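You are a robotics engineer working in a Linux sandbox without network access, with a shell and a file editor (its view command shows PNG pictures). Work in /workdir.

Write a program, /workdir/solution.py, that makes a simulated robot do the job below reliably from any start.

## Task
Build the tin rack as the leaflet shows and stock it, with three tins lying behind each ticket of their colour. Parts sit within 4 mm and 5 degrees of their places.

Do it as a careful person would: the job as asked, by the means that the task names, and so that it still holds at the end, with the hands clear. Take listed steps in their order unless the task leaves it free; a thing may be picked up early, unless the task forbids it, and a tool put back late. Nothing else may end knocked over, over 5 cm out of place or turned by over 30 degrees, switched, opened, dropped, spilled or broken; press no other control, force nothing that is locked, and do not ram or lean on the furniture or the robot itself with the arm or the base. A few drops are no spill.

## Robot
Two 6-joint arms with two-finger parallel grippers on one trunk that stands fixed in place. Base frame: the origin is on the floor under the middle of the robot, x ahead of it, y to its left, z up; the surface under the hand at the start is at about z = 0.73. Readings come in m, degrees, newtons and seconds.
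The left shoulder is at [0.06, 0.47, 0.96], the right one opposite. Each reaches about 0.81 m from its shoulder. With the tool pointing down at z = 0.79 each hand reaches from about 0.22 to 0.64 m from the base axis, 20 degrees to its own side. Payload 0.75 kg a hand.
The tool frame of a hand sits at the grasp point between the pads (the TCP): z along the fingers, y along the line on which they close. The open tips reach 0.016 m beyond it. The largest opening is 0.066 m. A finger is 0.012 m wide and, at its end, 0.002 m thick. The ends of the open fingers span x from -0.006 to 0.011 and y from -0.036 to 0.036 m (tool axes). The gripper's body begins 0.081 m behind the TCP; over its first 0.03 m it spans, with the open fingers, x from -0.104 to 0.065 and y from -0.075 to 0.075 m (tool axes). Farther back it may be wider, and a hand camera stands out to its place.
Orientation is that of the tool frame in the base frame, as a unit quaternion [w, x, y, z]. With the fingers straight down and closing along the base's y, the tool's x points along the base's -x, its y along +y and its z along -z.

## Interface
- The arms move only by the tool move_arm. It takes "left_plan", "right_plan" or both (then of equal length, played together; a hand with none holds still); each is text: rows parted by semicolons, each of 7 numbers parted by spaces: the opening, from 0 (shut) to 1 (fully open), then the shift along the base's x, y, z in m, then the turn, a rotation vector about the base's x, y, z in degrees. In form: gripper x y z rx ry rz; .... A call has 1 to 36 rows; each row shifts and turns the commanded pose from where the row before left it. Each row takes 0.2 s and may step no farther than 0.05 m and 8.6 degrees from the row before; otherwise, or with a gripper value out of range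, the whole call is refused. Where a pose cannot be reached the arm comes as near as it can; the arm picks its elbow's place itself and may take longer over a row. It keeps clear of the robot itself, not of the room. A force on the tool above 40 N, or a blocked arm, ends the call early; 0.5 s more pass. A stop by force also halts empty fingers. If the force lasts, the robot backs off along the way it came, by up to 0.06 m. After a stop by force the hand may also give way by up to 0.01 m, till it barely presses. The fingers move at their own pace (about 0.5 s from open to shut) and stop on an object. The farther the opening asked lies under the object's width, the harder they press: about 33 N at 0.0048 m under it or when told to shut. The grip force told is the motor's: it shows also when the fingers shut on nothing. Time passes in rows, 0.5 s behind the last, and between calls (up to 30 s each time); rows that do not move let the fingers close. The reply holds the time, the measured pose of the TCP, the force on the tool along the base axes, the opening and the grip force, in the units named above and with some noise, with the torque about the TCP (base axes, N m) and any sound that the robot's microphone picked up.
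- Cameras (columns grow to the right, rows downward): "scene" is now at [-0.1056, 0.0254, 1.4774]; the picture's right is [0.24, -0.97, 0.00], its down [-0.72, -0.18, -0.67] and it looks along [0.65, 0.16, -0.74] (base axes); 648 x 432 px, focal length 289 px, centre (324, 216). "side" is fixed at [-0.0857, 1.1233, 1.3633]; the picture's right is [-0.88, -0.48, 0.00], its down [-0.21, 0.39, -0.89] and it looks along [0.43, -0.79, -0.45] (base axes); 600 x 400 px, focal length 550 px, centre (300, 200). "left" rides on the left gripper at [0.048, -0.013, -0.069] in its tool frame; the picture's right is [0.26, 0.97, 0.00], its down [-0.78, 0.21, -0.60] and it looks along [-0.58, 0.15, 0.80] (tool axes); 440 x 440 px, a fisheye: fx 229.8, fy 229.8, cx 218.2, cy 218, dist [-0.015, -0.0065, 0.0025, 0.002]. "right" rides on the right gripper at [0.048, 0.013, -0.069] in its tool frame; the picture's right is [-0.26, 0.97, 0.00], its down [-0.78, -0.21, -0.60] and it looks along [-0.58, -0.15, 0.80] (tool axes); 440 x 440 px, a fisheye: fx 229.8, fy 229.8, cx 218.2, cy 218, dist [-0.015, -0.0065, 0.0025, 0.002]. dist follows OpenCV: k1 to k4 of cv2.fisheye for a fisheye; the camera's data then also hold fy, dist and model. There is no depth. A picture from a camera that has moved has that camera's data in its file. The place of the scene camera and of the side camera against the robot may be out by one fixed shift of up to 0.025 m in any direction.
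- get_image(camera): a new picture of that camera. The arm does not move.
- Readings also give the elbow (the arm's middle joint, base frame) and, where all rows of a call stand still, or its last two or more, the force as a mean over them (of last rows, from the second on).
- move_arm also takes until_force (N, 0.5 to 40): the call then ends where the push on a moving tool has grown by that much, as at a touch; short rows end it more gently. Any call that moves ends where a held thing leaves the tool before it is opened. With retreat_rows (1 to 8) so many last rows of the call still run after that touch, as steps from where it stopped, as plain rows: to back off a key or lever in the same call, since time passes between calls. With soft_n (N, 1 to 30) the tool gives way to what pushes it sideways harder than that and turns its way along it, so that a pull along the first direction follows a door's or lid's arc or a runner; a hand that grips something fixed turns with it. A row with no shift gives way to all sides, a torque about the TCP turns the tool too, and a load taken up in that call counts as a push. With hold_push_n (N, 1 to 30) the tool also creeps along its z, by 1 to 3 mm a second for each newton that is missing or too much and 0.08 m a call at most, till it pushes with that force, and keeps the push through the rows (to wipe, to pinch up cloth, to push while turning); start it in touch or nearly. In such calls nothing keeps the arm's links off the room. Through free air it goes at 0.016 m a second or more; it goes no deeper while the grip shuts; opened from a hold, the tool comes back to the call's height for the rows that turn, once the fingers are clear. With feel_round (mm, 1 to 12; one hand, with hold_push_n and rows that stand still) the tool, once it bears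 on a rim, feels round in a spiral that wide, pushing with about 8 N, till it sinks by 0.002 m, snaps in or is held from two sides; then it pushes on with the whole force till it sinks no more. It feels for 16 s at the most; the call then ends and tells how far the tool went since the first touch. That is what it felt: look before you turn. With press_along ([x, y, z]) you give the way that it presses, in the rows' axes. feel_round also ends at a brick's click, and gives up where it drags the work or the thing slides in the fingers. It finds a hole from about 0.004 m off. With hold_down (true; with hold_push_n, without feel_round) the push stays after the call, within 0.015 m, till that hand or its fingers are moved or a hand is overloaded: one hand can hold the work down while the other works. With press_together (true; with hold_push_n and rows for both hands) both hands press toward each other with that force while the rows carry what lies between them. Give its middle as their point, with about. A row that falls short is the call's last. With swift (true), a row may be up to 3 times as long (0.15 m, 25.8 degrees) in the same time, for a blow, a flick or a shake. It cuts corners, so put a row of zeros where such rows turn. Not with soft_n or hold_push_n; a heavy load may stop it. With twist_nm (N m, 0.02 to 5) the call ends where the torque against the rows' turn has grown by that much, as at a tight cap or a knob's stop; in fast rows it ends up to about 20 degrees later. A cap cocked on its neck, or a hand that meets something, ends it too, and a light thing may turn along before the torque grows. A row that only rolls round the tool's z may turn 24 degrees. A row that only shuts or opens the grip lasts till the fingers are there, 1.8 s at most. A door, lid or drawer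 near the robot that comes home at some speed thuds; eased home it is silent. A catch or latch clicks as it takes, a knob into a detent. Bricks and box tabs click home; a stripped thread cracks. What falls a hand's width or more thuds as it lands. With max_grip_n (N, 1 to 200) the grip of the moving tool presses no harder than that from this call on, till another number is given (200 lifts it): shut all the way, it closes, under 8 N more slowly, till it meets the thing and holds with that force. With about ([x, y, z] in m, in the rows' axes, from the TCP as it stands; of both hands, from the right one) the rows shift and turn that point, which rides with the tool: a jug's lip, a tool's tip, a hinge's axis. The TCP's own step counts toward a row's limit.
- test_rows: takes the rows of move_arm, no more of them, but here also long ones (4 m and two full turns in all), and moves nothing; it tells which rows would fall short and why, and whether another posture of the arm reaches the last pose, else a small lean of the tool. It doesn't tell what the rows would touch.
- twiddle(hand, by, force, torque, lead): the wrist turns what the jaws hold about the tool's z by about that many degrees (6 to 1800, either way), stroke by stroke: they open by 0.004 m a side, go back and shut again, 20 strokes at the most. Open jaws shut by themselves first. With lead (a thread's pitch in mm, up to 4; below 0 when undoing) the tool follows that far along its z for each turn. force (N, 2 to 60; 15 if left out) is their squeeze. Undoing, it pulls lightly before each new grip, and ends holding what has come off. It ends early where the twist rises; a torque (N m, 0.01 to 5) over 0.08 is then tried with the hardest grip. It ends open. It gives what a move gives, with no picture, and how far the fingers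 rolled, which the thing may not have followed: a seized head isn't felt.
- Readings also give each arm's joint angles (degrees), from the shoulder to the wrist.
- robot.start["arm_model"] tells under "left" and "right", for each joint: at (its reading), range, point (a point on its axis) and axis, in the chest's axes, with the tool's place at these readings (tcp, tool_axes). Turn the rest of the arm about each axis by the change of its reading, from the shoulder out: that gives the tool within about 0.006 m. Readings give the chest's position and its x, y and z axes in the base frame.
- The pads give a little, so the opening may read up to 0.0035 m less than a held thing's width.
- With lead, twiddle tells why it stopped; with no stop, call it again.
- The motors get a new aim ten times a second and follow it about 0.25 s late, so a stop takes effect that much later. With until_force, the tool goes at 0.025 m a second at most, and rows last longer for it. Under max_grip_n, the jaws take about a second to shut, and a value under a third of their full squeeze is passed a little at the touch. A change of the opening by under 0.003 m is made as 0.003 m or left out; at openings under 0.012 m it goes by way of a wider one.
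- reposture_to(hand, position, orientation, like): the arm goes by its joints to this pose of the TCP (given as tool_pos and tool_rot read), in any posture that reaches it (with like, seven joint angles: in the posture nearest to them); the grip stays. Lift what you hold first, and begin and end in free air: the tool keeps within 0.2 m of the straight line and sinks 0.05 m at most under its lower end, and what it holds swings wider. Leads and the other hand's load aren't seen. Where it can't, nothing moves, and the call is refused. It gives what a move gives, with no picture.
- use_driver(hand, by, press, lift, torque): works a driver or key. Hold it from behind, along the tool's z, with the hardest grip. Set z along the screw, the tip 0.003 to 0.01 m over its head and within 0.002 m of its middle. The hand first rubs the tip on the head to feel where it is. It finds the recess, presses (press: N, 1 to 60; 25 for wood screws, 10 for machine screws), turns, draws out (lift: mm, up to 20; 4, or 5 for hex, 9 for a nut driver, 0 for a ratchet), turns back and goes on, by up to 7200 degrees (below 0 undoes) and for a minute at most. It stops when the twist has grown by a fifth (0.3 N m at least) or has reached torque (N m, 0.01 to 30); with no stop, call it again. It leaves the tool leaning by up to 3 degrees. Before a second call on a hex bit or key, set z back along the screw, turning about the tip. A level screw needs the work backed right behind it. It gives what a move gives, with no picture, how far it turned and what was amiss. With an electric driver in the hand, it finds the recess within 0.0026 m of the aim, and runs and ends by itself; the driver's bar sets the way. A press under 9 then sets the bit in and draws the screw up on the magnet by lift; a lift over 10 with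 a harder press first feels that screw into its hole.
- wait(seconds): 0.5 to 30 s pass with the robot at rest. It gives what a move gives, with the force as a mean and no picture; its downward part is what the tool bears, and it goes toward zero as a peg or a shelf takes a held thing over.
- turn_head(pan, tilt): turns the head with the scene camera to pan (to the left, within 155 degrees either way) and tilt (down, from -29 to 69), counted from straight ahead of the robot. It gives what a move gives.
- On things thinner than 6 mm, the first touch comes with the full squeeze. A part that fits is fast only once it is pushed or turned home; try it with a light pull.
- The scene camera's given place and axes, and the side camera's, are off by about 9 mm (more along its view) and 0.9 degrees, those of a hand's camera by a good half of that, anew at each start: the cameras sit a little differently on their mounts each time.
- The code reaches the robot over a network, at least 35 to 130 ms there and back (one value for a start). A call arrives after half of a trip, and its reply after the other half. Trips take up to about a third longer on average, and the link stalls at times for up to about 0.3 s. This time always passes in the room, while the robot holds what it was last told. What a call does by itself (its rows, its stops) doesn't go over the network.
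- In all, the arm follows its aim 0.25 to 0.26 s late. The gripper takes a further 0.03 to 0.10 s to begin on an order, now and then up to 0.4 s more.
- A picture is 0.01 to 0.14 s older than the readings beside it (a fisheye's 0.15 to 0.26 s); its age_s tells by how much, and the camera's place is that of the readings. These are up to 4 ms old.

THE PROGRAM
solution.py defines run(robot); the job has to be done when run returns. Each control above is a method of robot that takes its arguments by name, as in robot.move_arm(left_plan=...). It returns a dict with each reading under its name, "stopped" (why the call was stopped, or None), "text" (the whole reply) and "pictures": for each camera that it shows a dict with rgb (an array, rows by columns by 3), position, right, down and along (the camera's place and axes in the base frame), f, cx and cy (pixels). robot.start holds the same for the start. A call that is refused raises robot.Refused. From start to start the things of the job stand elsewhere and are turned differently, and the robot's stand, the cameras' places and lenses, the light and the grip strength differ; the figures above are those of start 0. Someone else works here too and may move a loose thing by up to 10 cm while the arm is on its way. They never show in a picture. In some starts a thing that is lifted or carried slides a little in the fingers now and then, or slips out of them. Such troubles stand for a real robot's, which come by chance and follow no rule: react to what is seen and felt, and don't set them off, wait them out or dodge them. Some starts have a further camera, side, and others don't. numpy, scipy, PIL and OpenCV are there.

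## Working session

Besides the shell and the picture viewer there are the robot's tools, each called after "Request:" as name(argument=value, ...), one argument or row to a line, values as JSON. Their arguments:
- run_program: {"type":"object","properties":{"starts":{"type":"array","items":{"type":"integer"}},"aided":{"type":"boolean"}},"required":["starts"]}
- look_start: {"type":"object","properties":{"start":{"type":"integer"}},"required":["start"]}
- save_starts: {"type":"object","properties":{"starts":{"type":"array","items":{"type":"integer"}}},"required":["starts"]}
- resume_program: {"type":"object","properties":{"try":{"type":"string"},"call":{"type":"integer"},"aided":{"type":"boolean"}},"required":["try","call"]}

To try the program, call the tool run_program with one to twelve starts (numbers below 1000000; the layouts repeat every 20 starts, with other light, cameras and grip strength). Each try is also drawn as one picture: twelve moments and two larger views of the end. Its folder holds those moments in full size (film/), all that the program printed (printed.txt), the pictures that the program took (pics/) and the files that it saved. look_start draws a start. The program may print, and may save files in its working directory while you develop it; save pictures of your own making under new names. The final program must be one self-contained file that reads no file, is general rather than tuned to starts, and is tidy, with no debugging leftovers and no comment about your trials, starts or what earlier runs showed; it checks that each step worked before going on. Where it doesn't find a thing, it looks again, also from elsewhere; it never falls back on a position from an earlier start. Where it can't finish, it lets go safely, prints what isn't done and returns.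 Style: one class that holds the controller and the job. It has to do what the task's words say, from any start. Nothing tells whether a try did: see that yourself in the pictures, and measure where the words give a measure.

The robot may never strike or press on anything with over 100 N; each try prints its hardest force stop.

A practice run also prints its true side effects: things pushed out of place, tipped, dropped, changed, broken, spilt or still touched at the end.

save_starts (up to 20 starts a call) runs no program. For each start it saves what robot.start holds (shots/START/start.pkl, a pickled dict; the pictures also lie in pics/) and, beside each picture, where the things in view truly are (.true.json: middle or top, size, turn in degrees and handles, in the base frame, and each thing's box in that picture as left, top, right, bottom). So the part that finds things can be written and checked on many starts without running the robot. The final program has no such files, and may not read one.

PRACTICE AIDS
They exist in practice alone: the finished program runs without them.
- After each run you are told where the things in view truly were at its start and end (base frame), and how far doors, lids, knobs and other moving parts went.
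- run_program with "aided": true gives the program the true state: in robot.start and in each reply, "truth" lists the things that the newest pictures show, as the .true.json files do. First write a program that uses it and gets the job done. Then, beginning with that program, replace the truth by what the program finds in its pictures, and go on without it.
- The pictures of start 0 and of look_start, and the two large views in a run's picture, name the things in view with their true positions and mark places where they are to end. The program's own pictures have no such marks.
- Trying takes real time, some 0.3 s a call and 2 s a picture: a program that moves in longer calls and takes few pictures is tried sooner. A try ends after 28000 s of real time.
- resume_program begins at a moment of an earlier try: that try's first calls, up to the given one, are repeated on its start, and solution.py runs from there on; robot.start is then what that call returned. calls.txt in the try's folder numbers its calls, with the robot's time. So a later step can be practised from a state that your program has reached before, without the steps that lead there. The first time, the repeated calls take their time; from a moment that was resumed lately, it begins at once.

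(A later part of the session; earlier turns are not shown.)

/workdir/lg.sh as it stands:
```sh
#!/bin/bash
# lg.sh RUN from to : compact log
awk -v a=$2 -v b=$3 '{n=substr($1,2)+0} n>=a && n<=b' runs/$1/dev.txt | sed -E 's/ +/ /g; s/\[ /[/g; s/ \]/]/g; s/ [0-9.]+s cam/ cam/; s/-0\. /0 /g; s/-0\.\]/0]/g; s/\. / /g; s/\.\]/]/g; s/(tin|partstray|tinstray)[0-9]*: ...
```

View /workdir/runs/017_start214/film.png

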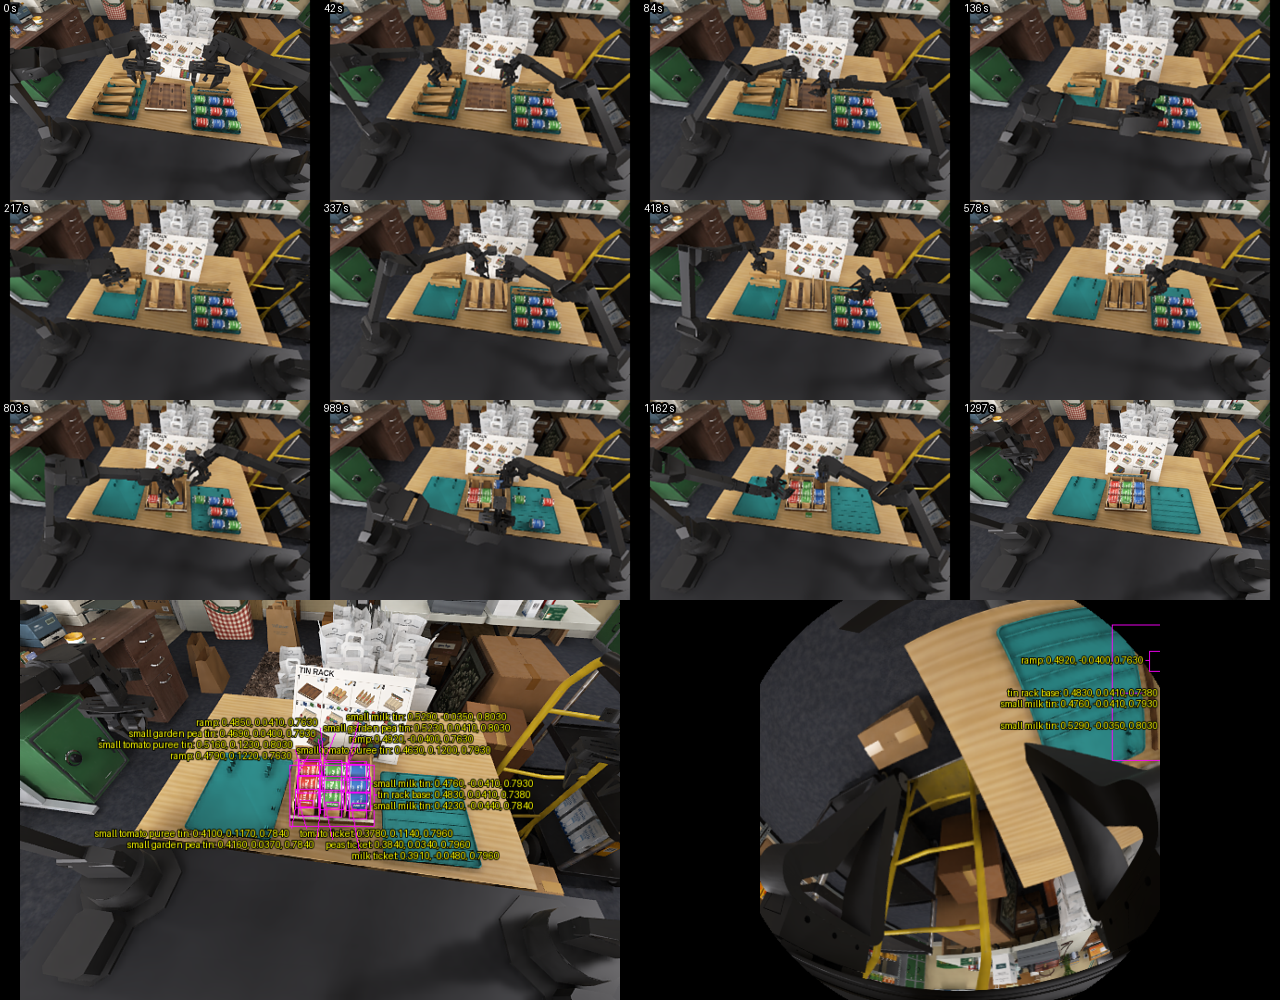

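```bash
cd /workdir; cat src/40_estimate.py src/70_plan.py
```

```text
# ---------------------------------------------------------------- the controller and the job

def spread(shifts, turns):
    """Six standard deviations, from mm and degrees."""
    return np.r_[np.broadcast_to(shifts, 3) * MM, np.broadcast_to(turns, 3) * DEG]


def alike(A, B, shifts, turns):
    """Whether two poses lie within so many mm and degrees of each other."""
    return np.linalg.norm(difference(A, B) / spread(shifts, turns)) < 1


ARM_ERROR = np.array([1.0, 1.5, 1.5, 2.2, 2.2, 2.5]) * DEG
ARM_DRIFT = spread(0.9, 0.25)
SLIDE = spread((1.5, 0, 1.5), (0, 1.5, 0))
WOBBLE = spread(0.1, 0.15)
NUDGE = spread((1.5, 1.5, 0), (0, 0, 0.5))
GOOD_MATCH = 0.35
CELL = 6 * MM
HANDOVER = 1.2
BACK_OFF = 0.05
RELEASE = 9 * MM
PUSH = 7 * MM


def seats(kind):
    """The places of a kind of part on the base, from left to right."""
    floor = BASE_TOP - POCKET_DEPTH
    return {"ramp": [at(0, y, floor) for y in LANES.values()],
            "divider": [at(0, y, BASE_TOP) for y in SLOTS],
            "header": [at(99.1, 0, BASE_TOP + 50.2, -90)],
            "ticket": [at(-101.5, y, floor + 58 - TICKET_DEPTH, -90) for y in LANES.values()]}[kind]


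def tin_seat(colour, row):
    x = -95.5 + TIN_RADIUS * (1 + 1.968 * row)
    return at(x, LANES[colour], BASE_TOP - POCKET_DEPTH + ramp_top(x) + 1.016 * TIN_RADIUS, -90)


class RackBuilder:
    """Keeps one Kalman filter over the arms' errors and all things' poses, and does the job by it."""

    def __init__(self, robot):
        self.robot = robot
        self.reply = robot.start
        self.random = np.random.default_rng(0)
        self.covariance = np.zeros((0, 0))
        self.frames, self.arms, self.things = {}, {}, {}
        self.seated, self.views = {}, {}
        self.grasps = {kind: make_grasps(shape) for kind, shape in SHAPES.items() if hasattr(shape, "pads")}
        self.head = camera_pose(robot.start["pictures"]["scene"])
        self.add_frame("scene camera", "head", np.eye(4), spread(14, 0.7))
        for hand in HANDS:
            self.add_arm(hand)

    # ------------------------------------------------------------ the estimate

    def add_states(self, deviations):
        size = len(self.covariance)
        self.covariance = np.pad(self.covariance, (0, 6))
        self.covariance[size:, size:] = np.diag(deviations ** 2)
        return slice(size, size + 6)

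    def add_frame(self, name, parent, local, deviations):
        self.frames[name] = SimpleNamespace(parent=parent, local=local, index=self.add_states(deviations))

    def add_thing(self, name, kind, parent, local, deviations):
        self.add_frame(name, parent, local, deviations)
        self.things[name] = SimpleNamespace(kind=kind, shape=SHAPES[kind], votes=dict.fromkeys(LANES, 0.0),
                                            origin=self.pose(name), doubtful=False, misses=0, searches=0)

    def add_arm(self, hand):
        start = self.robot.start
        model = start["arm_model"][hand]
        shoulder = np.array(model["point"][1]) + start["chest position"]
        angles = inverse(shoulder, self.read_pose(hand))[0]
        signs = np.sign(np.sum(jacobian(shoulder, angles)[3:].T * np.array(model["axis"])[REAL_JOINTS], 1))
        mount = inv(self.read_pose(hand)) @ camera_pose(start["pictures"][hand])
        self.arms[hand] = SimpleNamespace(
            shoulder=shoulder, signs=signs, mount=mount, angles=angles, aim=self.read_pose(hand),
            lag=LAG.copy(), lag_doubt=np.tile(np.diag(LAG_DOUBT ** 2), (6, 1, 1)),
            error=np.zeros(6), index=self.add_states(ARM_ERROR), opening=FULL_GAP, gap=FULL_GAP,
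            held=None, width=0.0)
        self.add_frame(hand, hand + " arm", np.eye(4), ARM_DRIFT)
        self.add_frame(hand + " camera", hand, mount, spread(3.5, 0.35))

    def pose(self, name):
        if name is None:
            return np.eye(4)
        if name == "head":
            return self.head
        if name.endswith(" arm"):
            hand = name.split()[0]
            return forward(self.arms[hand].shoulder, self.joints(hand))
        return self.pose(self.frames[name].parent) @ self.frames[name].local

    def joints(self, hand):
        return self.arms[hand].angles + self.arms[hand].error

    @contextmanager
    def posed(self, angles):
        """Reckons for a while with other joint readings of one arm or both."""
        now = {hand: self.arms[hand].angles for hand in angles}
        for hand in angles:
            self.arms[hand].angles = angles[hand]
        yield
        for hand in angles:
            self.arms[hand].angles = now[hand]

    def sensitivity(self, name):
        """How a frame moves, about the base's origin, with each state of the filter."""
        if name in self.frames:
            J = self.sensitivity(self.frames[name].parent)
            J[:, self.frames[name].index] = adjoint(self.pose(name))
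            return J
        J = np.zeros((6, len(self.covariance)))
        if name and name.endswith(" arm"):
            hand = name.split()[0]
            arm = self.arms[hand]
            J[:, arm.index] = adjoint(shift(*self.pose(name)[:3, 3])) @ jacobian(arm.shoulder, self.joints(hand))
        return J

    def uncertainty(self, name, against):
        """The standard deviations of one frame against another, in its own axes."""
        J = adjoint(inv(self.pose(name))) @ (self.sensitivity(name) - self.sensitivity(against))
        return np.sqrt(np.diag(J @ self.covariance @ J.T))

    def remember(self):
        return ({name: frame.local for name, frame in self.frames.items()},
                {hand: arm.error for hand, arm in self.arms.items()})

    def correct(self, memory, change):
        """Sets the estimate to a remembered one, changed by a vector of the filter's states."""
        steps = change.reshape(-1, 6)
        moves = shift(*steps[:, :3].T)
        moves[:, :3, :3] = Rotation.from_rotvec(steps[:, 3:]).as_matrix()
        for name, frame in self.frames.items():
            frame.local = memory[0][name] @ moves[frame.index.start // 6]
        for hand, arm in self.arms.items():
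            arm.error = memory[1][hand] + change[arm.index]

    def snapshot(self):
        return self.remember(), self.covariance.copy()

    def go_back(self, snapshot):
        self.correct(snapshot[0], np.zeros(len(self.covariance)))
        self.covariance = snapshot[1].copy()

    def loosen(self, name, deviations, pivot=np.eye(4)):
        """Admits that a frame may have shifted along, and turned about, the axes of a pivot on it."""
        A, index = adjoint(pivot), self.frames[name].index
        self.covariance[index, index] += A @ np.diag(deviations ** 2) @ A.T

    def fade(self, name, share):
        index = self.frames[name].index
        self.covariance[index] *= share
        self.covariance[:, index] *= share

    def hang(self, name, parent, symmetry=np.eye(4)):
        """Makes a thing ride on another frame from now on, where it is and as surely as it is known."""
        frame, T, F = self.frames[name], self.pose(name) @ symmetry, np.eye(len(self.covariance))
        F[frame.index] = adjoint(inv(T)) @ (self.sensitivity(name) - self.sensitivity(parent))
        self.covariance = F @ self.covariance @ F.T
        frame.parent, frame.local = parent, inv(self.pose(parent)) @ T

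    def assume(self, name, local, deviations, axes=range(6), pivot=np.eye(4)):
        """Puts a thing at a pose on its parent along some of a pivot's six axes, whatever was known of them."""
        frame, chosen = self.frames[name], np.isin(range(6), axes)
        step = to_step(inv(local @ pivot) @ frame.local @ pivot)
        frame.local = local @ pivot @ to_pose(step * ~chosen) @ inv(pivot)
        F = np.eye(len(self.covariance))
        F[frame.index, frame.index] = adjoint(pivot) @ np.diag(~chosen) @ adjoint(inv(pivot))
        self.covariance = F @ self.covariance @ F.T
        self.loosen(name, deviations * chosen, pivot)

    def read_pose(self, hand):
        T = shift(*self.reply[hand + "_tool_pos"])
        T[:3, :3] = Rotation.from_quat(np.roll(self.reply[hand + "_tool_rot"], -1)).as_matrix()
        return T

    def read_angles(self, hand):
        """The coarse joint readings, sharpened by the reading of the tool's pose."""
        arm, precision = self.arms[hand], spread(0.1, 0.07)
        angles = np.array(self.reply[hand + "_joint angles"])[REAL_JOINTS] * DEG * arm.signs
        J = jacobian(arm.shoulder, angles) / precision[:, None]
        miss = difference(forward(arm.shoulder, angles), self.read_pose(hand)) / precision
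        return angles + np.linalg.solve(J.T @ J + np.eye(6) / (0.05 * DEG) ** 2, J.T @ miss)

    def take_reply(self, reply):
        """Reads the arms; what is known of a hand's own drift fades as it moves."""
        self.reply = reply
        for hand, arm in self.arms.items():
            before, arm.angles = arm.angles, self.read_angles(hand)
            arm.gap = reply[hand + "_finger_gap"]
            way = np.linalg.norm(arm.angles - before)
            if way > 0.3 * DEG:
                share = 0.97 * np.exp(-way / (90 * DEG))
                self.frames[hand].local = to_pose(share * to_step(self.frames[hand].local))
                self.fade(hand, share)
                self.loosen(hand, ARM_DRIFT * np.sqrt(1 - share ** 2))

    def hand_pieces(self, hand, tool, gap):
        """The two fingers, the palm and the lens of a hand, as (name, shape, pose)."""
        lens = shift(*self.arms[hand].mount[:3, 3])
        pieces = [("finger", FINGERS[side], tool @ shift(y=side * gap / 2)) for side in (-1, 1)]
        return pieces + [("palm", PALM, tool), (hand + " lens", LENS, tool @ lens)]

    def arm_pieces(self, hand, joints=None, gap=None):
        arm = self.arms[hand]
        frames = links(arm.shoulder, self.joints(hand) if joints is None else joints)
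        tool = frames[5] @ self.frames[hand].local
        return self.hand_pieces(hand, tool, arm.gap if gap is None else gap) + [
            ("arm", FOREARM_LINK, frames[2]), ("arm", UPPER_LINK, frames[1])]

    def thing_pieces(self, without=()):
        return [(name, thing.shape, self.pose(name)) for name, thing in self.things.items() if name not in without]

    def family(self, name):
        """A thing and all that is known to stand on it."""
        return [name] + [other for other, thing in self.things.items()
                         if self.frames[other].parent == name and not thing.doubtful]

    def middle(self, name):
        return apply(self.pose(name), self.things[name].shape.middle)

    def holder(self, name):
        return next((hand for hand, arm in self.arms.items() if arm.held == name), None)

    def pads_on(self, hand, name):
        """The frame between a hand's pads, in a thing's frame."""
        return inv(self.pose(name)) @ self.pose(hand) @ shift(*PAD)

    def colour(self, name):
        votes = self.things[name].votes
        return max(votes, key=votes.get)

    # ------------------------------------------------------------ planning

    def rate(self, hand, name, ways, grasps, height, opening):
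        """The cost of each grasp of a thing, by the best of the (pose, roll, cost) ways; and that way's number."""
        poses, rolls, costs = map(np.array, zip(*ways))
        tools = poses[:, None] @ rolled(grasps[None], rolls[:, None])
        stations = (tools, approach(tools), raised(tools, height))
        costs = costs[:, None] + np.max([self.strain(hand, self.solve(hand, T)) for T in stations], 0)
        obstacles = self.obstacles(hand, (name,), other_arm=False)
        halves, slack = np.broadcast_to(opening / 2, len(grasps)), 2.5 * MM * (len(grasps) == 1)
        fingers = np.hstack([apply(shift(y=side * halves), finger.skin) for side, finger in FINGERS.items()])
        body = np.tile(skin(self.hand_pieces(hand, np.eye(4), 0)[2:]), (len(grasps), 1, 1))
        parts = ((fingers, 1.5 * MM - slack, 5 * MM), (body, 6 * MM - slack, 18 * MM))
        best, choice = np.full(len(grasps), np.inf), np.zeros(len(grasps), int)
        columns = np.arange(len(grasps))
        for rows in np.argsort(costs, 0):
            total = costs[rows, columns]
            for points, least, ample in parts:
                tried = total < best
                if tried.any():
                    room = clearance(apply(tools[rows, columns][tried], points[tried]), obstacles)
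                    total[tried] += np.where(room > least, np.maximum((ample - room) / (ample - least), 0) ** 2, np.inf)
            choice, best = np.where(total < best, rows, choice), np.minimum(total, best)
        return best, choice

    def pick_ways(self, name):
        """The hand may lean sideways a little on a part; a tin counts as turned any way about its axis."""
        if self.things[name].kind != "tin":
            return [(self.pose(name), roll, cost) for roll, cost in self.things[name].shape.rolls.items()]
        T = self.pose(name)
        poses = T @ turn(0, np.arctan2(-T[2, 1], T[2, 2]) + np.arange(36) * 10 * DEG)
        return [(P, 0, 2.7 * (poses[0, 2, 2] - P[2, 2])) for P in poses if P[2, 2] > poses[0, 2, 2] - 0.4]

    def pick_costs(self, hand, name):
        shape, grasps = self.things[name].shape, self.grasps[self.things[name].kind]
        costs, choice = self.rate(hand, name, self.pick_ways(name), grasps.poses, shape.lift * MM,
                                  opened(grasps.widths))
        return costs + grasps.costs, choice

    def pick_cost(self, name):
        return min(self.pick_costs(hand, name)[0].min() for hand in HANDS)

    def place_ways(self, name, seat):
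        """A part has one pose in the rack; a tin is let go a little behind its place, turned any way."""
        T = self.pose("base") @ seat
        if self.things[name].kind != "tin":
            return [(T, 0, 0.0)]
        return [(T @ at(0, back, ramp_top(back) - ramp_top(0) + height) @ turn(0, roll * DEG), 0,
                 (roll / 50) ** 2 + height / 12 + abs(back - 20) / 30)
                for back, height, roll in product((-4, 4, 12, 20, 28), (2, 8, 16, 24), range(-10, 41, 10))]

    def place_costs(self, hand, name, seat, grasps):
        shape = self.things[name].shape
        costs, choice = self.rate(hand, name, self.place_ways(name, seat), grasps, (shape.ledges[0] + 30) * MM,
                                  shape.width * MM + RELEASE)
        return np.where(edgewise(grasps), np.inf, costs), choice

    def costs_to_go(self, name, seat, handovers):
        """For each hand and grasp, the cost of getting the thing into its seat with so many handovers at most."""
        grasps = self.grasps[self.things[name].kind]
        costs = {hand: self.place_costs(hand, name, seat, grasps.poses)[0] + grasps.costs for hand in HANDS}
        for _ in range(handovers):
            costs = {hand: np.minimum(costs[hand], HANDOVER + np.where(grasps.apart, costs[OTHER[hand]] + grasps.costs,
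                                                                       np.inf).min(1)) for hand in HANDS}
        return costs

    def whole_cost(self, name, seat):
        onward = self.costs_to_go(name, seat, 2)
        return min((self.pick_costs(hand, name)[0] + onward[hand]).min() for hand in HANDS)

    def best_move(self, name, moves, cost):
        """The (x, y, yaw) move that keeps a thing clear of the others and, with its effort, makes a cost least."""
        frame, start, shape = self.frames[name], self.frames[name].local, self.things[name].shape
        others = solids(self.thing_pieces(self.family(name)) + [("rim", TRAY_RIM, self.pose(tray)) for tray in KIT])
        rated = [(cost(), None)]
        for x, y, yaw in moves:
            frame.local = start @ at(x, y, 0, yaw)
            if clearance(apply(raised(self.pose(name), 14 * MM), shape.skin), others) > 12 * MM:
                rated.append((cost() + 1 + np.linalg.norm((x / 60, y / 40, yaw / 12)), at(x, y, 0, yaw)))
        frame.local = start
        return min(rated, key=lambda move: move[0])[1]

    def match_up(self, names, seats):
        """The cheapest pairing of like things with seats, as (cost, name, seat), the cheapest to pick first."""
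        picks = [{hand: self.pick_costs(hand, name)[0] for hand in HANDS} for name in names]
        onward = [self.costs_to_go(names[0], seat, 2) for seat in seats]
        costs = np.array([[min(1e3, *((pick[hand] + rest[hand]).min() for hand in HANDS)) for rest in onward]
                          for pick in picks])
        pairs = sorted(zip(*linear_sum_assignment(costs)), key=lambda pair: min(map(np.min, picks[pair[0]].values())))
        return [(costs[i, j], names[i], j) for i, j in pairs]

    def meetings(self, giver, grasp, width):
        """Poses of the held thing at which the other hand can take it by a grasp, the easiest first."""
        taker, name = OTHER[giver], self.arms[giver].held
        own = inv(self.frames[name].local)
        poses = shift(*self.random.uniform((0.32, -0.12, 0.88), (0.48, 0.12, 1.02), (20000, 3)).T)
        poses[:, :3, :3] = Rotation.from_quat(self.random.standard_normal((len(poses), 4))).as_matrix()
        costs = 3 * poses[:, 2, 3]
        for hand, G in ((giver, own), (taker, grasp)):
            joints = self.solve(hand, poses @ G)
            costs += self.strain(hand, joints) + self.strain(hand, self.solve(hand, poses @ G @ shift(z=-BACK_OFF)))
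            costs += 0.4 * (poses @ G)[:, 2, 2] + 0.04 * ((joints - self.joints(hand)) ** 2).sum(1)
        openings = {giver: opened(self.arms[giver].width), taker: opened(width)}
        room = self.obstacles(giver, other_arm=False)
        for k in np.argsort(costs)[:min(25, np.isfinite(costs).sum())]:
            giving, taking = ([self.arm_pieces(hand, self.solve(hand, poses[k] @ G @ shift(z=-back)), openings[hand])
                               for back in (0, BACK_OFF)] for hand, G in ((giver, own), (taker, grasp)))
            points = skin([piece for pieces in giving + taking for piece in pieces[:5]]
                          + [(name, self.things[name].shape, poses[k])])
            if (clearance(points, room) >= NEAR and clearance(skin(sum(giving, [])), solids(sum(taking, []))) > 3 * MM
                    and clearance(skin(giving[0][4:]), solids(taking[0][4:])) >= NEAR):
                yield poses[k]
```

```bash
cd /workdir; cat src/60_motion.py; ./lg.sh 017_start209 352 392 230
```

```text
    # ------------------------------------------------------------ moving

    def solve(self, hand, tool):
        """The true joint angles that put the tool at a pose."""
        return inverse(self.arms[hand].shoulder, tool @ inv(self.frames[hand].local))[0]

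    def strain(self, hand, joints):
        """A cost for coming near the joints' limits; infinite beyond them."""
        angles = joints - self.arms[hand].error
        room = np.minimum(angles - JOINT_LOW, JOINT_HIGH - angles) / DEG
        room[..., 2] = np.minimum(room[..., 2], joints[..., 2] / DEG - 20)
        cost = (np.maximum(1 - room / (10, 5, 20, 30, 20, 25), 0) ** 2).sum(-1)
        cost += 2 * np.maximum(1 - room[..., 2] / 8, 0) ** 2
        return np.where(room.min(-1) > 0, cost, np.inf)

    def lag_causes(self, hand, angles, direction):
        """For each joint, the size of each of the causes that make it trail its command."""
        arm, load = self.arms[hand], np.zeros(6)
        if arm.held:
            shape = self.things[arm.held].shape
            middle = apply(self.frames[arm.held].local, shape.middle)
            load = shape.weight * rise(arm.shoulder, angles, middle)
        lever = rise(arm.shoulder, angles, (0, 0, -0.11))
        return np.c_[np.ones(6), lever, load, direction, direction * abs(lever)]

    def command(self, hand, angles, direction):
        """The pose to ask for so that joints which turn in these directions get to the angles."""
        arm = self.arms[hand]
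        return forward(arm.shoulder, angles + np.sum(arm.lag * self.lag_causes(hand, angles, direction), 1))

    def learn_lag(self, hand, causes, miss, trusted):
        """A step of recursive least squares for the trusted joints."""
        arm = self.arms[hand]
        gain = np.einsum("jab,jb->ja", arm.lag_doubt, causes) * trusted[:, None]
        total = np.sum(gain * causes, 1, keepdims=True) + STICK_SLIP ** 2
        arm.lag = arm.lag + gain / total * np.clip(miss, -DEG, DEG)[:, None]
        arm.lag_doubt = arm.lag_doubt - gain[:, None] * (gain / total)[:, :, None] + np.diag(LAG_DOUBT ** 2) / 300

    def set_aim(self, hand, *tools):
        """Goes by the robot's own means to the first pose that it accepts, so that the commanded pose is known."""
        arm = self.arms[hand]
        for tool in tools:
            quaternion = np.roll(Rotation.from_matrix(tool[:3, :3]).as_quat(), 1)
            posture = np.insert(inverse(arm.shoulder, tool)[0] * arm.signs / DEG, 2, 0)
            try:
                self.take_reply(self.robot.reposture_to(hand=hand, position=tool[:3, 3].tolist(),
                                                        orientation=quaternion.tolist(), like=posture.tolist()))
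            except self.robot.Refused:
                continue
            arm.aim = tool
            return
        arm.aim = self.read_pose(hand)

    def regain_aim(self, hand):
        """After a move that ended early, commands the arm to where it is, or else a little higher."""
        arm = self.arms[hand]
        self.set_aim(hand, *(self.command(hand, arm.angles - (0, up * DEG, 0, 0, 0, 0), np.zeros(6)) for up in (0, 3, 10)))

    def send(self, hand, aims):
        """Sends commanded poses as rows, rounded as the robot rounds them; tells whether all of them ran."""
        arm, rows, ends, units = self.arms[hand], [], [], spread(1000, 1)
        for aim in aims:
            step = difference(arm.aim, aim) / units
            for left in range(int(max(np.linalg.norm(step[:3]) / 0.049, np.linalg.norm(step[3:]) / 8.5)) + 1, 0, -1):
                step = difference(arm.aim, aim) / units / left
                step = np.r_[step[:3].round(4), step[3:].round(2)]
                rows.append(" ".join(f"{value:.4f}" for value in (arm.opening / FULL_GAP, *step)))
                arm.aim = moved(arm.aim, step * units)
                ends.append(arm.aim)
        for first in range(0, len(rows), 36):
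            self.take_reply(self.robot.move_arm(**{hand + "_plan": ";".join(rows[first:first + 36])}))
            if self.reply["stopped"] or not alike(ends[first:first + 36][-1], self.read_pose(hand), 45, 9):
                self.regain_aim(hand)
                return False
        return True

    def drive(self, hand, path, pace=1.0, touching=False):
        """Follows a path of true joint angles, leading each joint by what it will trail."""
        arm = self.arms[hand]
        path = np.vstack([self.joints(hand), *path]) - arm.error
        tools = forward(arm.shoulder, path)
        steps = np.array([difference(a, b) for a, b in zip(tools, tools[1:])])
        effort = np.max([np.linalg.norm(steps[:, :3], axis=1) / 0.036, np.linalg.norm(steps[:, 3:], axis=1) / (7 * DEG),
                         abs(np.diff(path, axis=0)).max(1) / (7 * DEG)], axis=0) / pace
        effort = np.r_[0, np.cumsum(effort + 1e-6)]
        speeds = np.r_[0.5, np.ones(int(effort[-1])), 0.55, 0.25]
        marks = np.cumsum(speeds) / speeds.sum() * effort[-1]
        goals = np.stack([np.interp(marks, effort, path[:, j]) for j in range(6)], 1)
        aims, reached, run = [], path[0], np.zeros(6)
        for goal in goals:
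            moving = abs(goal - reached) > 0.1 * DEG
            run = np.where(moving, goal - reached + run * (run * (goal - reached) > 0), run)
            reached = np.where(moving, goal, reached)
            aims.append(self.command(hand, goal, np.sign(run)))
        if not self.send(hand, aims + aims[-1:]):
            return False
        miss = goals[-1] - arm.angles
        if abs(miss).max() > 3 * DEG and not alike(tools[-1], forward(arm.shoulder, arm.angles), 6, 2):
            self.regain_aim(hand)
            return False
        if not touching:
            self.learn_lag(hand, self.lag_causes(hand, goals[-1], np.sign(run)), miss, abs(run) > 0.5 * DEG)
        return True

    def line(self, hand, start, *poses):
        """The joint angles along straight lines from a start through the poses."""
        path = []
        for before, after in zip((start, *poses), poses):
            count = int(np.linalg.norm(difference(before, after) / spread(6, 3))) + 1
            path += [self.solve(hand, blend(before, after, k / count)) for k in range(1, count + 1)]
        return path

    def glide(self, hand, *poses, pace=0.6, touching=False):
        return self.drive(hand, self.line(hand, self.pose(hand), *poses), pace, touching)

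    def press(self, hand, tool, *onward):
        """Goes to a pose and on through others, pushing straight down: each joint is asked beyond by what it gives."""
        arm = self.arms[hand]
        path = self.line(hand, self.pose(hand), tool)
        lever = rise(arm.shoulder, path[-1], PAD)
        push = -PUSH * LAG[:, 2] * lever / (LAG[:, 2] @ lever ** 2)
        path += [joints + push for joints in path[-1:] + self.line(hand, tool, *onward)]
        return self.drive(hand, path, 0.06 if onward else 0.2, touching=True)

    def grip(self, hand, gap):
        self.arms[hand].opening = min(gap, FULL_GAP)
        self.send(hand, [self.arms[hand].aim])

    def obstacles(self, hand, without=(), other_arm=True):
        pieces = self.thing_pieces((self.arms[hand].held, *without)) + [("room", ROOM, np.eye(4))]
        return solids(pieces + (self.arm_pieces(OTHER[hand]) if other_arm else []))

    def moving_skin(self, hand, gap):
        """The points of a hand and of what it holds, in the tool's frame."""
        pieces, held = self.hand_pieces(hand, np.eye(4), gap), self.arms[hand].held
        if held:
            pieces.append((held, self.things[held].shape, self.frames[held].local))
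        return skin(pieces)

    def room_at(self, hand, joints, points, obstacles):
        frames = links(self.arms[hand].shoulder, joints)
        return min(clearance(apply(frames[5], points), obstacles),
                   clearance(apply(frames[2], FOREARM_LINK.skin), obstacles))

    def find_path(self, hand, goal):
        """Joint angles from here to the goal that keep clear of everything, or None."""
        arm, start = self.arms[hand], self.joints(hand)
        points, obstacles = self.moving_skin(hand, max(arm.gap, arm.opening)), self.obstacles(hand)
        low, high = (f([start, goal, limit + arm.error], 0) for f, limit in ((np.min, JOINT_LOW), (np.max, JOINT_HIGH)))
        known = {}

        def room(q):
            if q.tobytes() not in known:
                reachable = np.allclose(q, np.clip(q, low, high), atol=0.1 * DEG)
                known[q.tobytes()] = self.room_at(hand, q, points, obstacles) if reachable else -np.inf
            return known[q.tobytes()]

        def between(a, b):
            count = int(abs((b - a) * (2, 2, 1.5, 1, 1, 1)).max() / (5 * DEG)) + 1
            return [a + (b - a) * k / count for k in range(1, count)] + [b]

        def ways_out(end):
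            """Poses above or behind an end, reached without coming nearer to anything."""
            tool = forward(arm.shoulder, end)
            poses = [raised(tool, up) @ shift(z=-back)
                     for up, back in ((0.04, 0), (0.065, 0), (0.09, 0), (0, 0.05), (0.05, 0.08))]
            ways = [inverse(arm.shoulder, T)[0] for T in poses] + [
                end + np.array([0, -a, b, 0, a - b, 0]) * DEG for a, b in ((8, 0), (16, 4), (28, 14), (45, 35))]
            least = min(22 * MM, room(end) - 2.5 * MM)
            return [end] + [q for q in ways if all(room(via) > least for via in between(end, q))]

        def free(route):
            """Between its ways out, a route gains room as it leaves either of them."""
            vias = [q for a, b in zip(route[1:-2], route[2:-1]) for q in between(a, b)]
            return all(room(vias[k]) > min(22 * MM, *(room(end) - 1.5 * MM + 0.06 * np.linalg.norm(vias[k] - end)
                                                      for end in (route[1], route[-2])))
                       for k in self.random.permutation(len(vias)))

        def effort(route):
            """Short routes come first, and low ones for a load."""
            length = np.linalg.norm(np.diff(route, axis=0) * (2, 2, 2, 1, 1, 0.6), axis=1).sum()
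            vias = np.linspace(route[1:-2], route[2:-1], 4)
            return length + 15 * forward(arm.shoulder, vias)[..., 2, 3].max() if arm.held else length

        routes = [(start, a, b, goal) for a, b in product(ways_out(start), ways_out(goal))]
        for k in self.random.integers(len(routes), size=150):
            middle = (start + goal) / 2 + ((0, -15, 5, 0, 0, 0) + self.random.standard_normal(6) * 18) * DEG
            routes.append((start, routes[k][1], middle, routes[k][2], goal))
        route = next(filter(free, sorted(routes, key=effort)), None)
        return route and [q for a, b in zip(route, route[1:]) for q in between(a, b)]

    def travel(self, hand, tool, opening=None, make_way=True):
        """Goes to a pose round all obstacles; the other hand makes way if it is free to."""
        arm, other = self.arms[hand], OTHER[hand]
        if opening is not None:
            arm.opening = opening
        goal = self.solve(hand, tool)
        may_park = make_way and not self.arms[other].held
        if may_park and self.room_at(hand, goal, self.moving_skin(hand, arm.opening),
                                     solids(self.arm_pieces(other))) < NEAR:
            self.park(other)
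        path = self.find_path(hand, goal)
        if path is None and may_park and self.park(other):
            path = self.find_path(hand, goal)
        return path is not None and self.drive(hand, path, 0.85 if arm.held else 1.0)

    def rest_pose(self, hand):
        side = np.sign(self.arms[hand].shoulder[1])
        return hand_pose((0.36, 0.52 * side, 1.02), 10 * side)

    def park(self, hand):
        tool = self.rest_pose(hand)
        return alike(tool, self.pose(hand), 30, 10) or self.travel(hand, tool, make_way=False)

    def viewpoint(self, hand, target, azimuth, elevation, distance, aim):
        """The tool pose whose camera sees a point from that way, `aim` degrees off the fingers' line."""
        R = hand_pose((0, 0, 0), azimuth, 90 - elevation - aim)
        sight = R[:3, :3] @ (-np.sin(aim * DEG), 0, np.cos(aim * DEG))
        return shift(*(target - distance * sight - R[:3, :3] @ self.arms[hand].mount[:3, 3])) @ R

    def visit(self, hand, target, wishes, make_way=True):
        """Takes the camera to the first of the wished (azimuth, elevation, distance, aim) that it can reach."""
        points, obstacles = self.moving_skin(hand, FULL_GAP), self.obstacles(hand, other_arm=not make_way)
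        for wish in wishes:
            tool = self.viewpoint(hand, target, *wish)
            joints = self.solve(hand, tool)
            if (self.strain(hand, joints) < 0.6 and self.room_at(hand, joints, points, obstacles) >= NEAR
                    and self.travel(hand, tool, FULL_GAP, make_way)):
                return True
        return False

    def view_from(self, hand, name, azimuth, elevation, distance):
        """Looks at a thing from about this way, if the hand gets there; the right hand mirrors the azimuth."""
        side = np.sign(self.arms[hand].shoulder[1])
        wishes = [(side * (azimuth + swing), elevation + tilt, distance + back, 22)
                  for back in (0, 0.04, 0.08) for tilt in (0, -10, 10) for swing in (0, -15, 15, -30, 30)]
        return self.visit(hand, self.pose(name)[:3, 3], wishes) and self.look(hand)

    def survey(self):
        """Finds everything, then lets each hand look at the base and its tray from several sides."""
        for hand in HANDS:
            self.set_aim(hand, self.rest_pose(hand))
        self.find_kit()
        for hand in HANDS:
            tray = max(KIT, key=lambda name: self.arms[hand].shoulder[1] * self.pose(name)[1, 3])
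            for wish in (("base", -45, 55, 0.3), ("base", -100, 45, 0.24), ("base", 0, 45, 0.24),
                         (tray, -5, 50, 0.27), (tray, 70, 65, 0.27)):
                self.view_from(hand, *wish)
[352 812] r touch [475 10 797] err [-0.4 -0.5 0.5] [-0.2 0.1 0] F [-8.8 -8.7 -1.1] gap 53.0 
[354 815] r move [471 4 850] err [0 0.1 -0.2] [0.2 -0.1 0.1] F [9.5 11.6 -3] gap 63.1 
[355 815] look left cam [0 0 -0.1][0 0 0] base:143/1.00 tin 17[-1 0.4 1.3][0 0.2 0.1] off [-27.6 1 -5.8][0.2 10 0.1]
[356 815] look right cam [0 -0.2 0.2][0 0 0] base:53/0.53 tin 17[0 0 0.1][0 -0.2 -0.2] off [-27.6 1 -5.7][0 10 -0.1]
[356 815] DONE tin 17 [0.4 1 1.3][0 0 -0.1] 42s
[356 815] MARK bring tin 16 to y=81
[356 815] TAKE right tin 16 u-15.0 y0.0 z-2.0 p0.0 roll 0
[357 823] r move [419 -201 823] err [-1.5 0.4 -0.5] [0.1 0 0] F [5.8 5.4 -2.4] gap 66.0 
[358 823] look right cam [-0.2 0.1 -0.3][0 -0.1 0] tin16:166/0.83 
[359 825] r move [421 -201 769] err [0 0.1 -0.2] [-0.1 0.1 0] F [-0.1 0.7 2.4] gap 66.0 
[360 827] shut 53.0
[360 827] took gap 53.0 force 33 u-15.1 y0.0 z-2.3 p0.1
[361 829] r touch [421 -201 797] err [0.1 0.2 -2.1] [-0.3 0.4 0] F [0.1 -0.1 -7.4] gap 53.0 
[362 829] look right cam [0 0 -0.2][0 0 0] tin 16[0.1 0 -0.7][0 -0.1 0.1] 
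[363 832] r move [390 -157 864] err [-0.3 -0.3 -1] [0 0 -0.1] F [-6.3 -3.6 0.1] gap 53.0 
[363 832] DROP tin 16 [384.4 -166.7 854.1][-4 27 -98.1]
[365 834] shut 0.0
[365 834] LOST tin 16
[366 836] r move [390 -157 905] err [-0.4 -0.3 -0.2] [0 0.2 0.4] F [0.2 0.2 -4] gap 0.0 
[366 836] MARK search tin 16
[367 842] l move [362 519 1021] err [2 -1 0.5] [0 -0.3 0.1] F [7.6 0.7 2.5] gap 66.0 
[368 847] r move [361 -205 921] err [-0.4 0.5 1.3] [0 0 0] F [5.8 4.5 -2.1] gap 66.0 
[369 847] look right cam [0 0.5 0.4][-0.1 0.1 0] tin13:98/0.31 
[369 847] best fit 0/0 -1/0 -6/0 -11/0 [502 172.2 792.3][-0.1 0 -89.9]
[370 858] r move [393 -254 901] err [-2 -0.5 -0.4] [-0.3 0.3 -0.1] F [-1.5 0.5 2.3] gap 66.0 
[371 858] look right cam [0.4 0.1 -0.4][0.1 0 0.1] tin15:36/0.19 
[371 858] best fit -3/0 -19/0 -35/0 -37/0 [502 172.2 792.3][-0.1 0 -89.9]
[372 871] r move [391 -250 919] err [-0.4 -1.2 -0.3] [-0.1 0 0.2] F [0.8 -0.5 -4.2] gap 66.0 
[373 871] look right cam [-0.2 0.3 0.4][0 0 0] tin13:95/0.33 
[373 871] best fit 0/0 -5/0 -6/0 -7/0 [502 172.2 792.3][-0.1 0 -89.9]
[374 883] r move [418 -302 901] err [-0.2 -1 -0.3] [-0.2 0 0] F [-0.4 1.1 3.4] gap 66.0 
[375 883] look right cam [0.1 0.5 0][0 0 -0.1] tin15:37/0.24 
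[375 883] best fit -3/0 -15/0 -21/0 -27/0 [502 172.2 792.3][-0.1 0 -89.9]
[376 896] l move [471 205 918] err [-0.3 -2 -0.8] [0 0.1 -0.2] F [-7.4 5.1 0.4] gap 66.0 
[377 896] look left cam [-0.1 0 0.6][0.1 0.1 0] base:126/0.96 partstray:54/0.44 
[377 896] best fit 4/1 0/0 0/0 -7/0 [432.6 186.5 829.5][-0.7 -3.6 -89.9]
[378 907] l move [383 191 937] err [-0.1 -1.4 2] [-0.3 -0.3 0] F [5.4 -5.9 -0.3] gap 66.0 
[379 907] look left cam [-0.5 -0.3 -0.4][0.1 0 0] base:102/0.82 
[379 907] best fit 0/0 0/0 -35/0 -36/0 [385.3 -166.1 854.8][-3.8 27.1 -97.9]
[380 920] r move [327 -144 921] err [0.2 -0.8 1.8] [0 0.2 -0.1] F [-2.6 -3.9 1.1] gap 66.0 
[381 920] look right cam [0.6 0.3 0.1][0 0 0.1] base:46/0.85 tin13:85/0.27 
[381 920] best fit 26/1 0/0 -1/0 -8/0 [392.1 -170.8 763.6][-12.3 2.2 -25.3]
[382 933] r move [398 -252 907] err [-2 0.2 -0.6] [0 0 0.1] F [-0.2 0.7 3.6] gap 66.0 
[383 933] look right cam [0.4 0.2 -0.1][0 0 0] tin13:102/0.20 
[383 933] best fit 65/2 -3/0 -10/1 -11/0 [389.6 -171.7 766.8][1.2 -0.2 -24.8]
[383 933] FOUND tin 16 moved [4.6 -5.1 -88][-1.3 -27 73.2] at [389.9 -171.2 766.8][1.3 -0.2 -24.9]
[383 933] NOT DONE tin 16 [-112.8 -343 -25.9][0.8 -1.2 65] 118s
[383 933] GAVE UP something lies on the tin
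[384 933] look left cam [-0.1 -0.1 0.3][-0.1 -0.1 0] base:104/0.80 
[385 933] look right cam [-0.5 -0.2 -1.8][0.4 0.2 0.3] 
[386 933] look scene cam [-0.9 -0.9 -1.4][0 -0.1 0] base:86/0.92 
[387 948] l move [363 519 1021] err [2.4 -1.4 1.8] [0.1 -0.3 -0.1] F [3.6 -1.2 -1.1] gap 66.0 
[388 952] r move [360 -520 1021] err [-0.2 0.4 0.1] [0 0 0.1] F [2.1 0 -2.7] gap 66.0 
[388 952] MARK end
```

```bash
cd /workdir; for d in runs/01[234]_*; do echo "$(basename $d): $(head -3 $d/printed.txt | tr '\n' ' ' | cut -c1-230)"; done; echo; for d in runs/017_*; do echo "$(basename $d): $(head -3 $d/printed.txt | tr '\n' ' ' | cut -c1-330)"; done
```

```text
012_start41: all done cpu 119 pics 165 
012_start42: all done cpu 132 pics 196 
012_start44: all done cpu 115 pics 166 
012_start45: all done cpu 116 pics 160 
012_start47: gave up: the divider would not go into its place Not done: 1 x divider Not done: 1 x header 
012_start48: all done cpu 173 pics 179 search ramp 2@50 slip tin 12@277 search tin 12@283 slip tin 16@358 search tin 16@363 
012_start49: all done cpu 153 pics 181 search ramp 2@48 
012_start54: all done cpu 140 pics 173 
012_start55: all done cpu 129 pics 183 
012_start57: all done cpu 120 pics 172 
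012_start58: all done cpu 154 pics 164 search ramp 4@69 
012_start59: all done cpu 123 pics 160 
013_start107: gave up: the base is not to be found Not done: 1 x divider Not done: 1 x header 
013_start60: all done cpu 142 pics 182 search tin 13@320 
013_start63: all done cpu 159 pics 172 slip ramp 3@31 search ramp 3@36 
013_start66: all done cpu 127 pics 168 
013_start67: all done cpu 332 pics 219 search divider 22@258 search divider 10@288 
013_start70: all done cpu 126 pics 159 
013_start71: all done cpu 164 pics 182 slip ramp 2@50 search ramp 2@55 
013_start72: all done cpu 145 pics 183 slip tin 12@267 search tin 12@273 slip tin 17@320 search tin 17@325 
013_start73: all done cpu 121 pics 161 
013_start75: all done cpu 126 pics 174 
013_start76: gave up: no hand can bring the ramp to its place Not done: 1 x ramp Not done: 4 x divider 
013_start87: all done cpu 142 pics 201 
014_start107: all done cpu 124 pics 184 slide base@39 slide parts tray@122 slide parts tray@154 slide tins tray@165 slide tins tray@195 
014_start127: all done cpu 144 pics 188 slide base@39 slide parts tray@123 slide parts tray@155 slide tins tray@167 slide tins tray@197 search ticket 7@303 
014_start147: all done cpu 174 pics 199 slide base@39 search ramp 3@75 slide parts tray@150 slide parts tray@182 slide tins tray@194 slide tins tray@224 search ticket 7@316 
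014_start61: all done cpu 123 pics 155 
014_start62: all done cpu 133 pics 192 slide base@39 slip tin 20@433 search tin 20@438 
014_start64: all done cpu 121 pics 166 
014_start65: all done cpu 131 pics 161 search ticket 7@209 
014_start67: all done cpu 145 pics 202 slide base@39 slide parts tray@141 slide parts tray@173 slide tins tray@184 slide tins tray@217 search ticket 7@329 slip tin 18@522 search tin 18@529 
014_start68: gave up: no hand can bring the ramp to its place Not done: 2 x ramp Not done: 4 x divider 
014_start69: all done cpu 181 pics 179 search header 21@178 
014_start74: all done cpu 129 pics 175 
014_start76: all done cpu 125 pics 181 slide base@39 

017_start208: gave up: something lies on the tin cpu 189 pics 107 DROP ramp 3@30 slip ramp 3@32 search ramp 3@37 search tin 18@113 DROP tin 12@291 slip tin 12@293 search tin 12@299 
017_start209: gave up: something lies on the tin cpu 330 pics 142 DROP ramp 2@50 slip ramp 2@52 search ramp 2@57 search header 21@198 DROP tin 16@363 slip tin 16@365 search tin 16@383 
017_start210: all done cpu 286 pics 173 DROP ramp 3@30 slip ramp 3@32 search ramp 3@37 search ticket 6@243 DROP tin 15@290 slip tin 15@292 search tin 15@297 DROP tin 13@450 slip tin 13@452 search tin 13@457 
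017_start211: all done cpu 335 pics 194 DROP ramp 3@30 slip ramp 3@32 search ramp 3@39 DROP tin 17@353 slip tin 17@355 search tin 17@360 DROP tin 20@467 slip tin 20@469 search tin 20@475 
017_start212: gave up: something lies on the tin cpu 329 pics 154 DROP ramp 3@30 slip ramp 3@32 search ramp 3@37 DROP tin 16@343 slip tin 16@345 search tin 16@350 DROP tin 14@377 slip tin 14@379 search tin 14@418 
017_start213: all done cpu 512 pics 195 DROP ramp 2@63 slip ramp 2@65 search ramp 2@70 search ramp 2@81 search ramp 4@126 search ticket 6@290 DROP tin 20@318 slip tin 20@320 search tin 20@325 DROP tin 14@490 slip tin 14@492 search tin 14@497 
017_start214: gave up: something lies on the ticket cpu 333 pics 212 DROP ramp 4@81 slip ramp 4@83 search ramp 4@88 slide ramp 4@99 search ticket 5@269 DROP tin 15@346 slip tin 15@348 search tin 15@353 DROP tin 13@516 slip tin 13@518 search tin 13@523 search ticket 7@557 
017_start215: gave up: something lies on the ramp cpu 660 pics 41 slide base@39 DROP ramp 3@69 slip ramp 3@71 search ramp 3@99 
017_start216: all done cpu 298 pics 204 slide base@39 DROP ramp 3@67 slip ramp 3@69 search ramp 3@74 DROP tin 16@395 slip tin 16@397 search tin 16@403 DROP tin 19@540 slip tin 19@542 search tin 19@548 search tin 19@556 search tin 19@564 
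017_start217: gave up: the tin is not to be found cpu 407 pics 182 DROP ramp 3@31 slip ramp 3@33 search ramp 3@38 DROP tin 12@284 slip tin 12@286 search tin 12@292 DROP tin 20@425 slip tin 20@427 search tin 20@489 FAILED 
017_start218: all done cpu 453 pics 194 DROP ramp 2@51 slip ramp 2@53 search ramp 2@58 slip divider 22@104 search divider 22@109 slip divider 10@177 search divider 10@182 DROP tin 15@309 slip tin 15@311 search tin 15@317 DROP tin 18@404 slip tin 18@406 search tin 18@412 search tin 14@496 search tin 20@550 
017_start219: gave up: the tin is not to be found cpu 372 pics 143 DROP ramp 4@72 slip ramp 4@74 search ramp 4@79 DROP tin 13@306 slip tin 13@308 search tin 13@370 FAILED 
```

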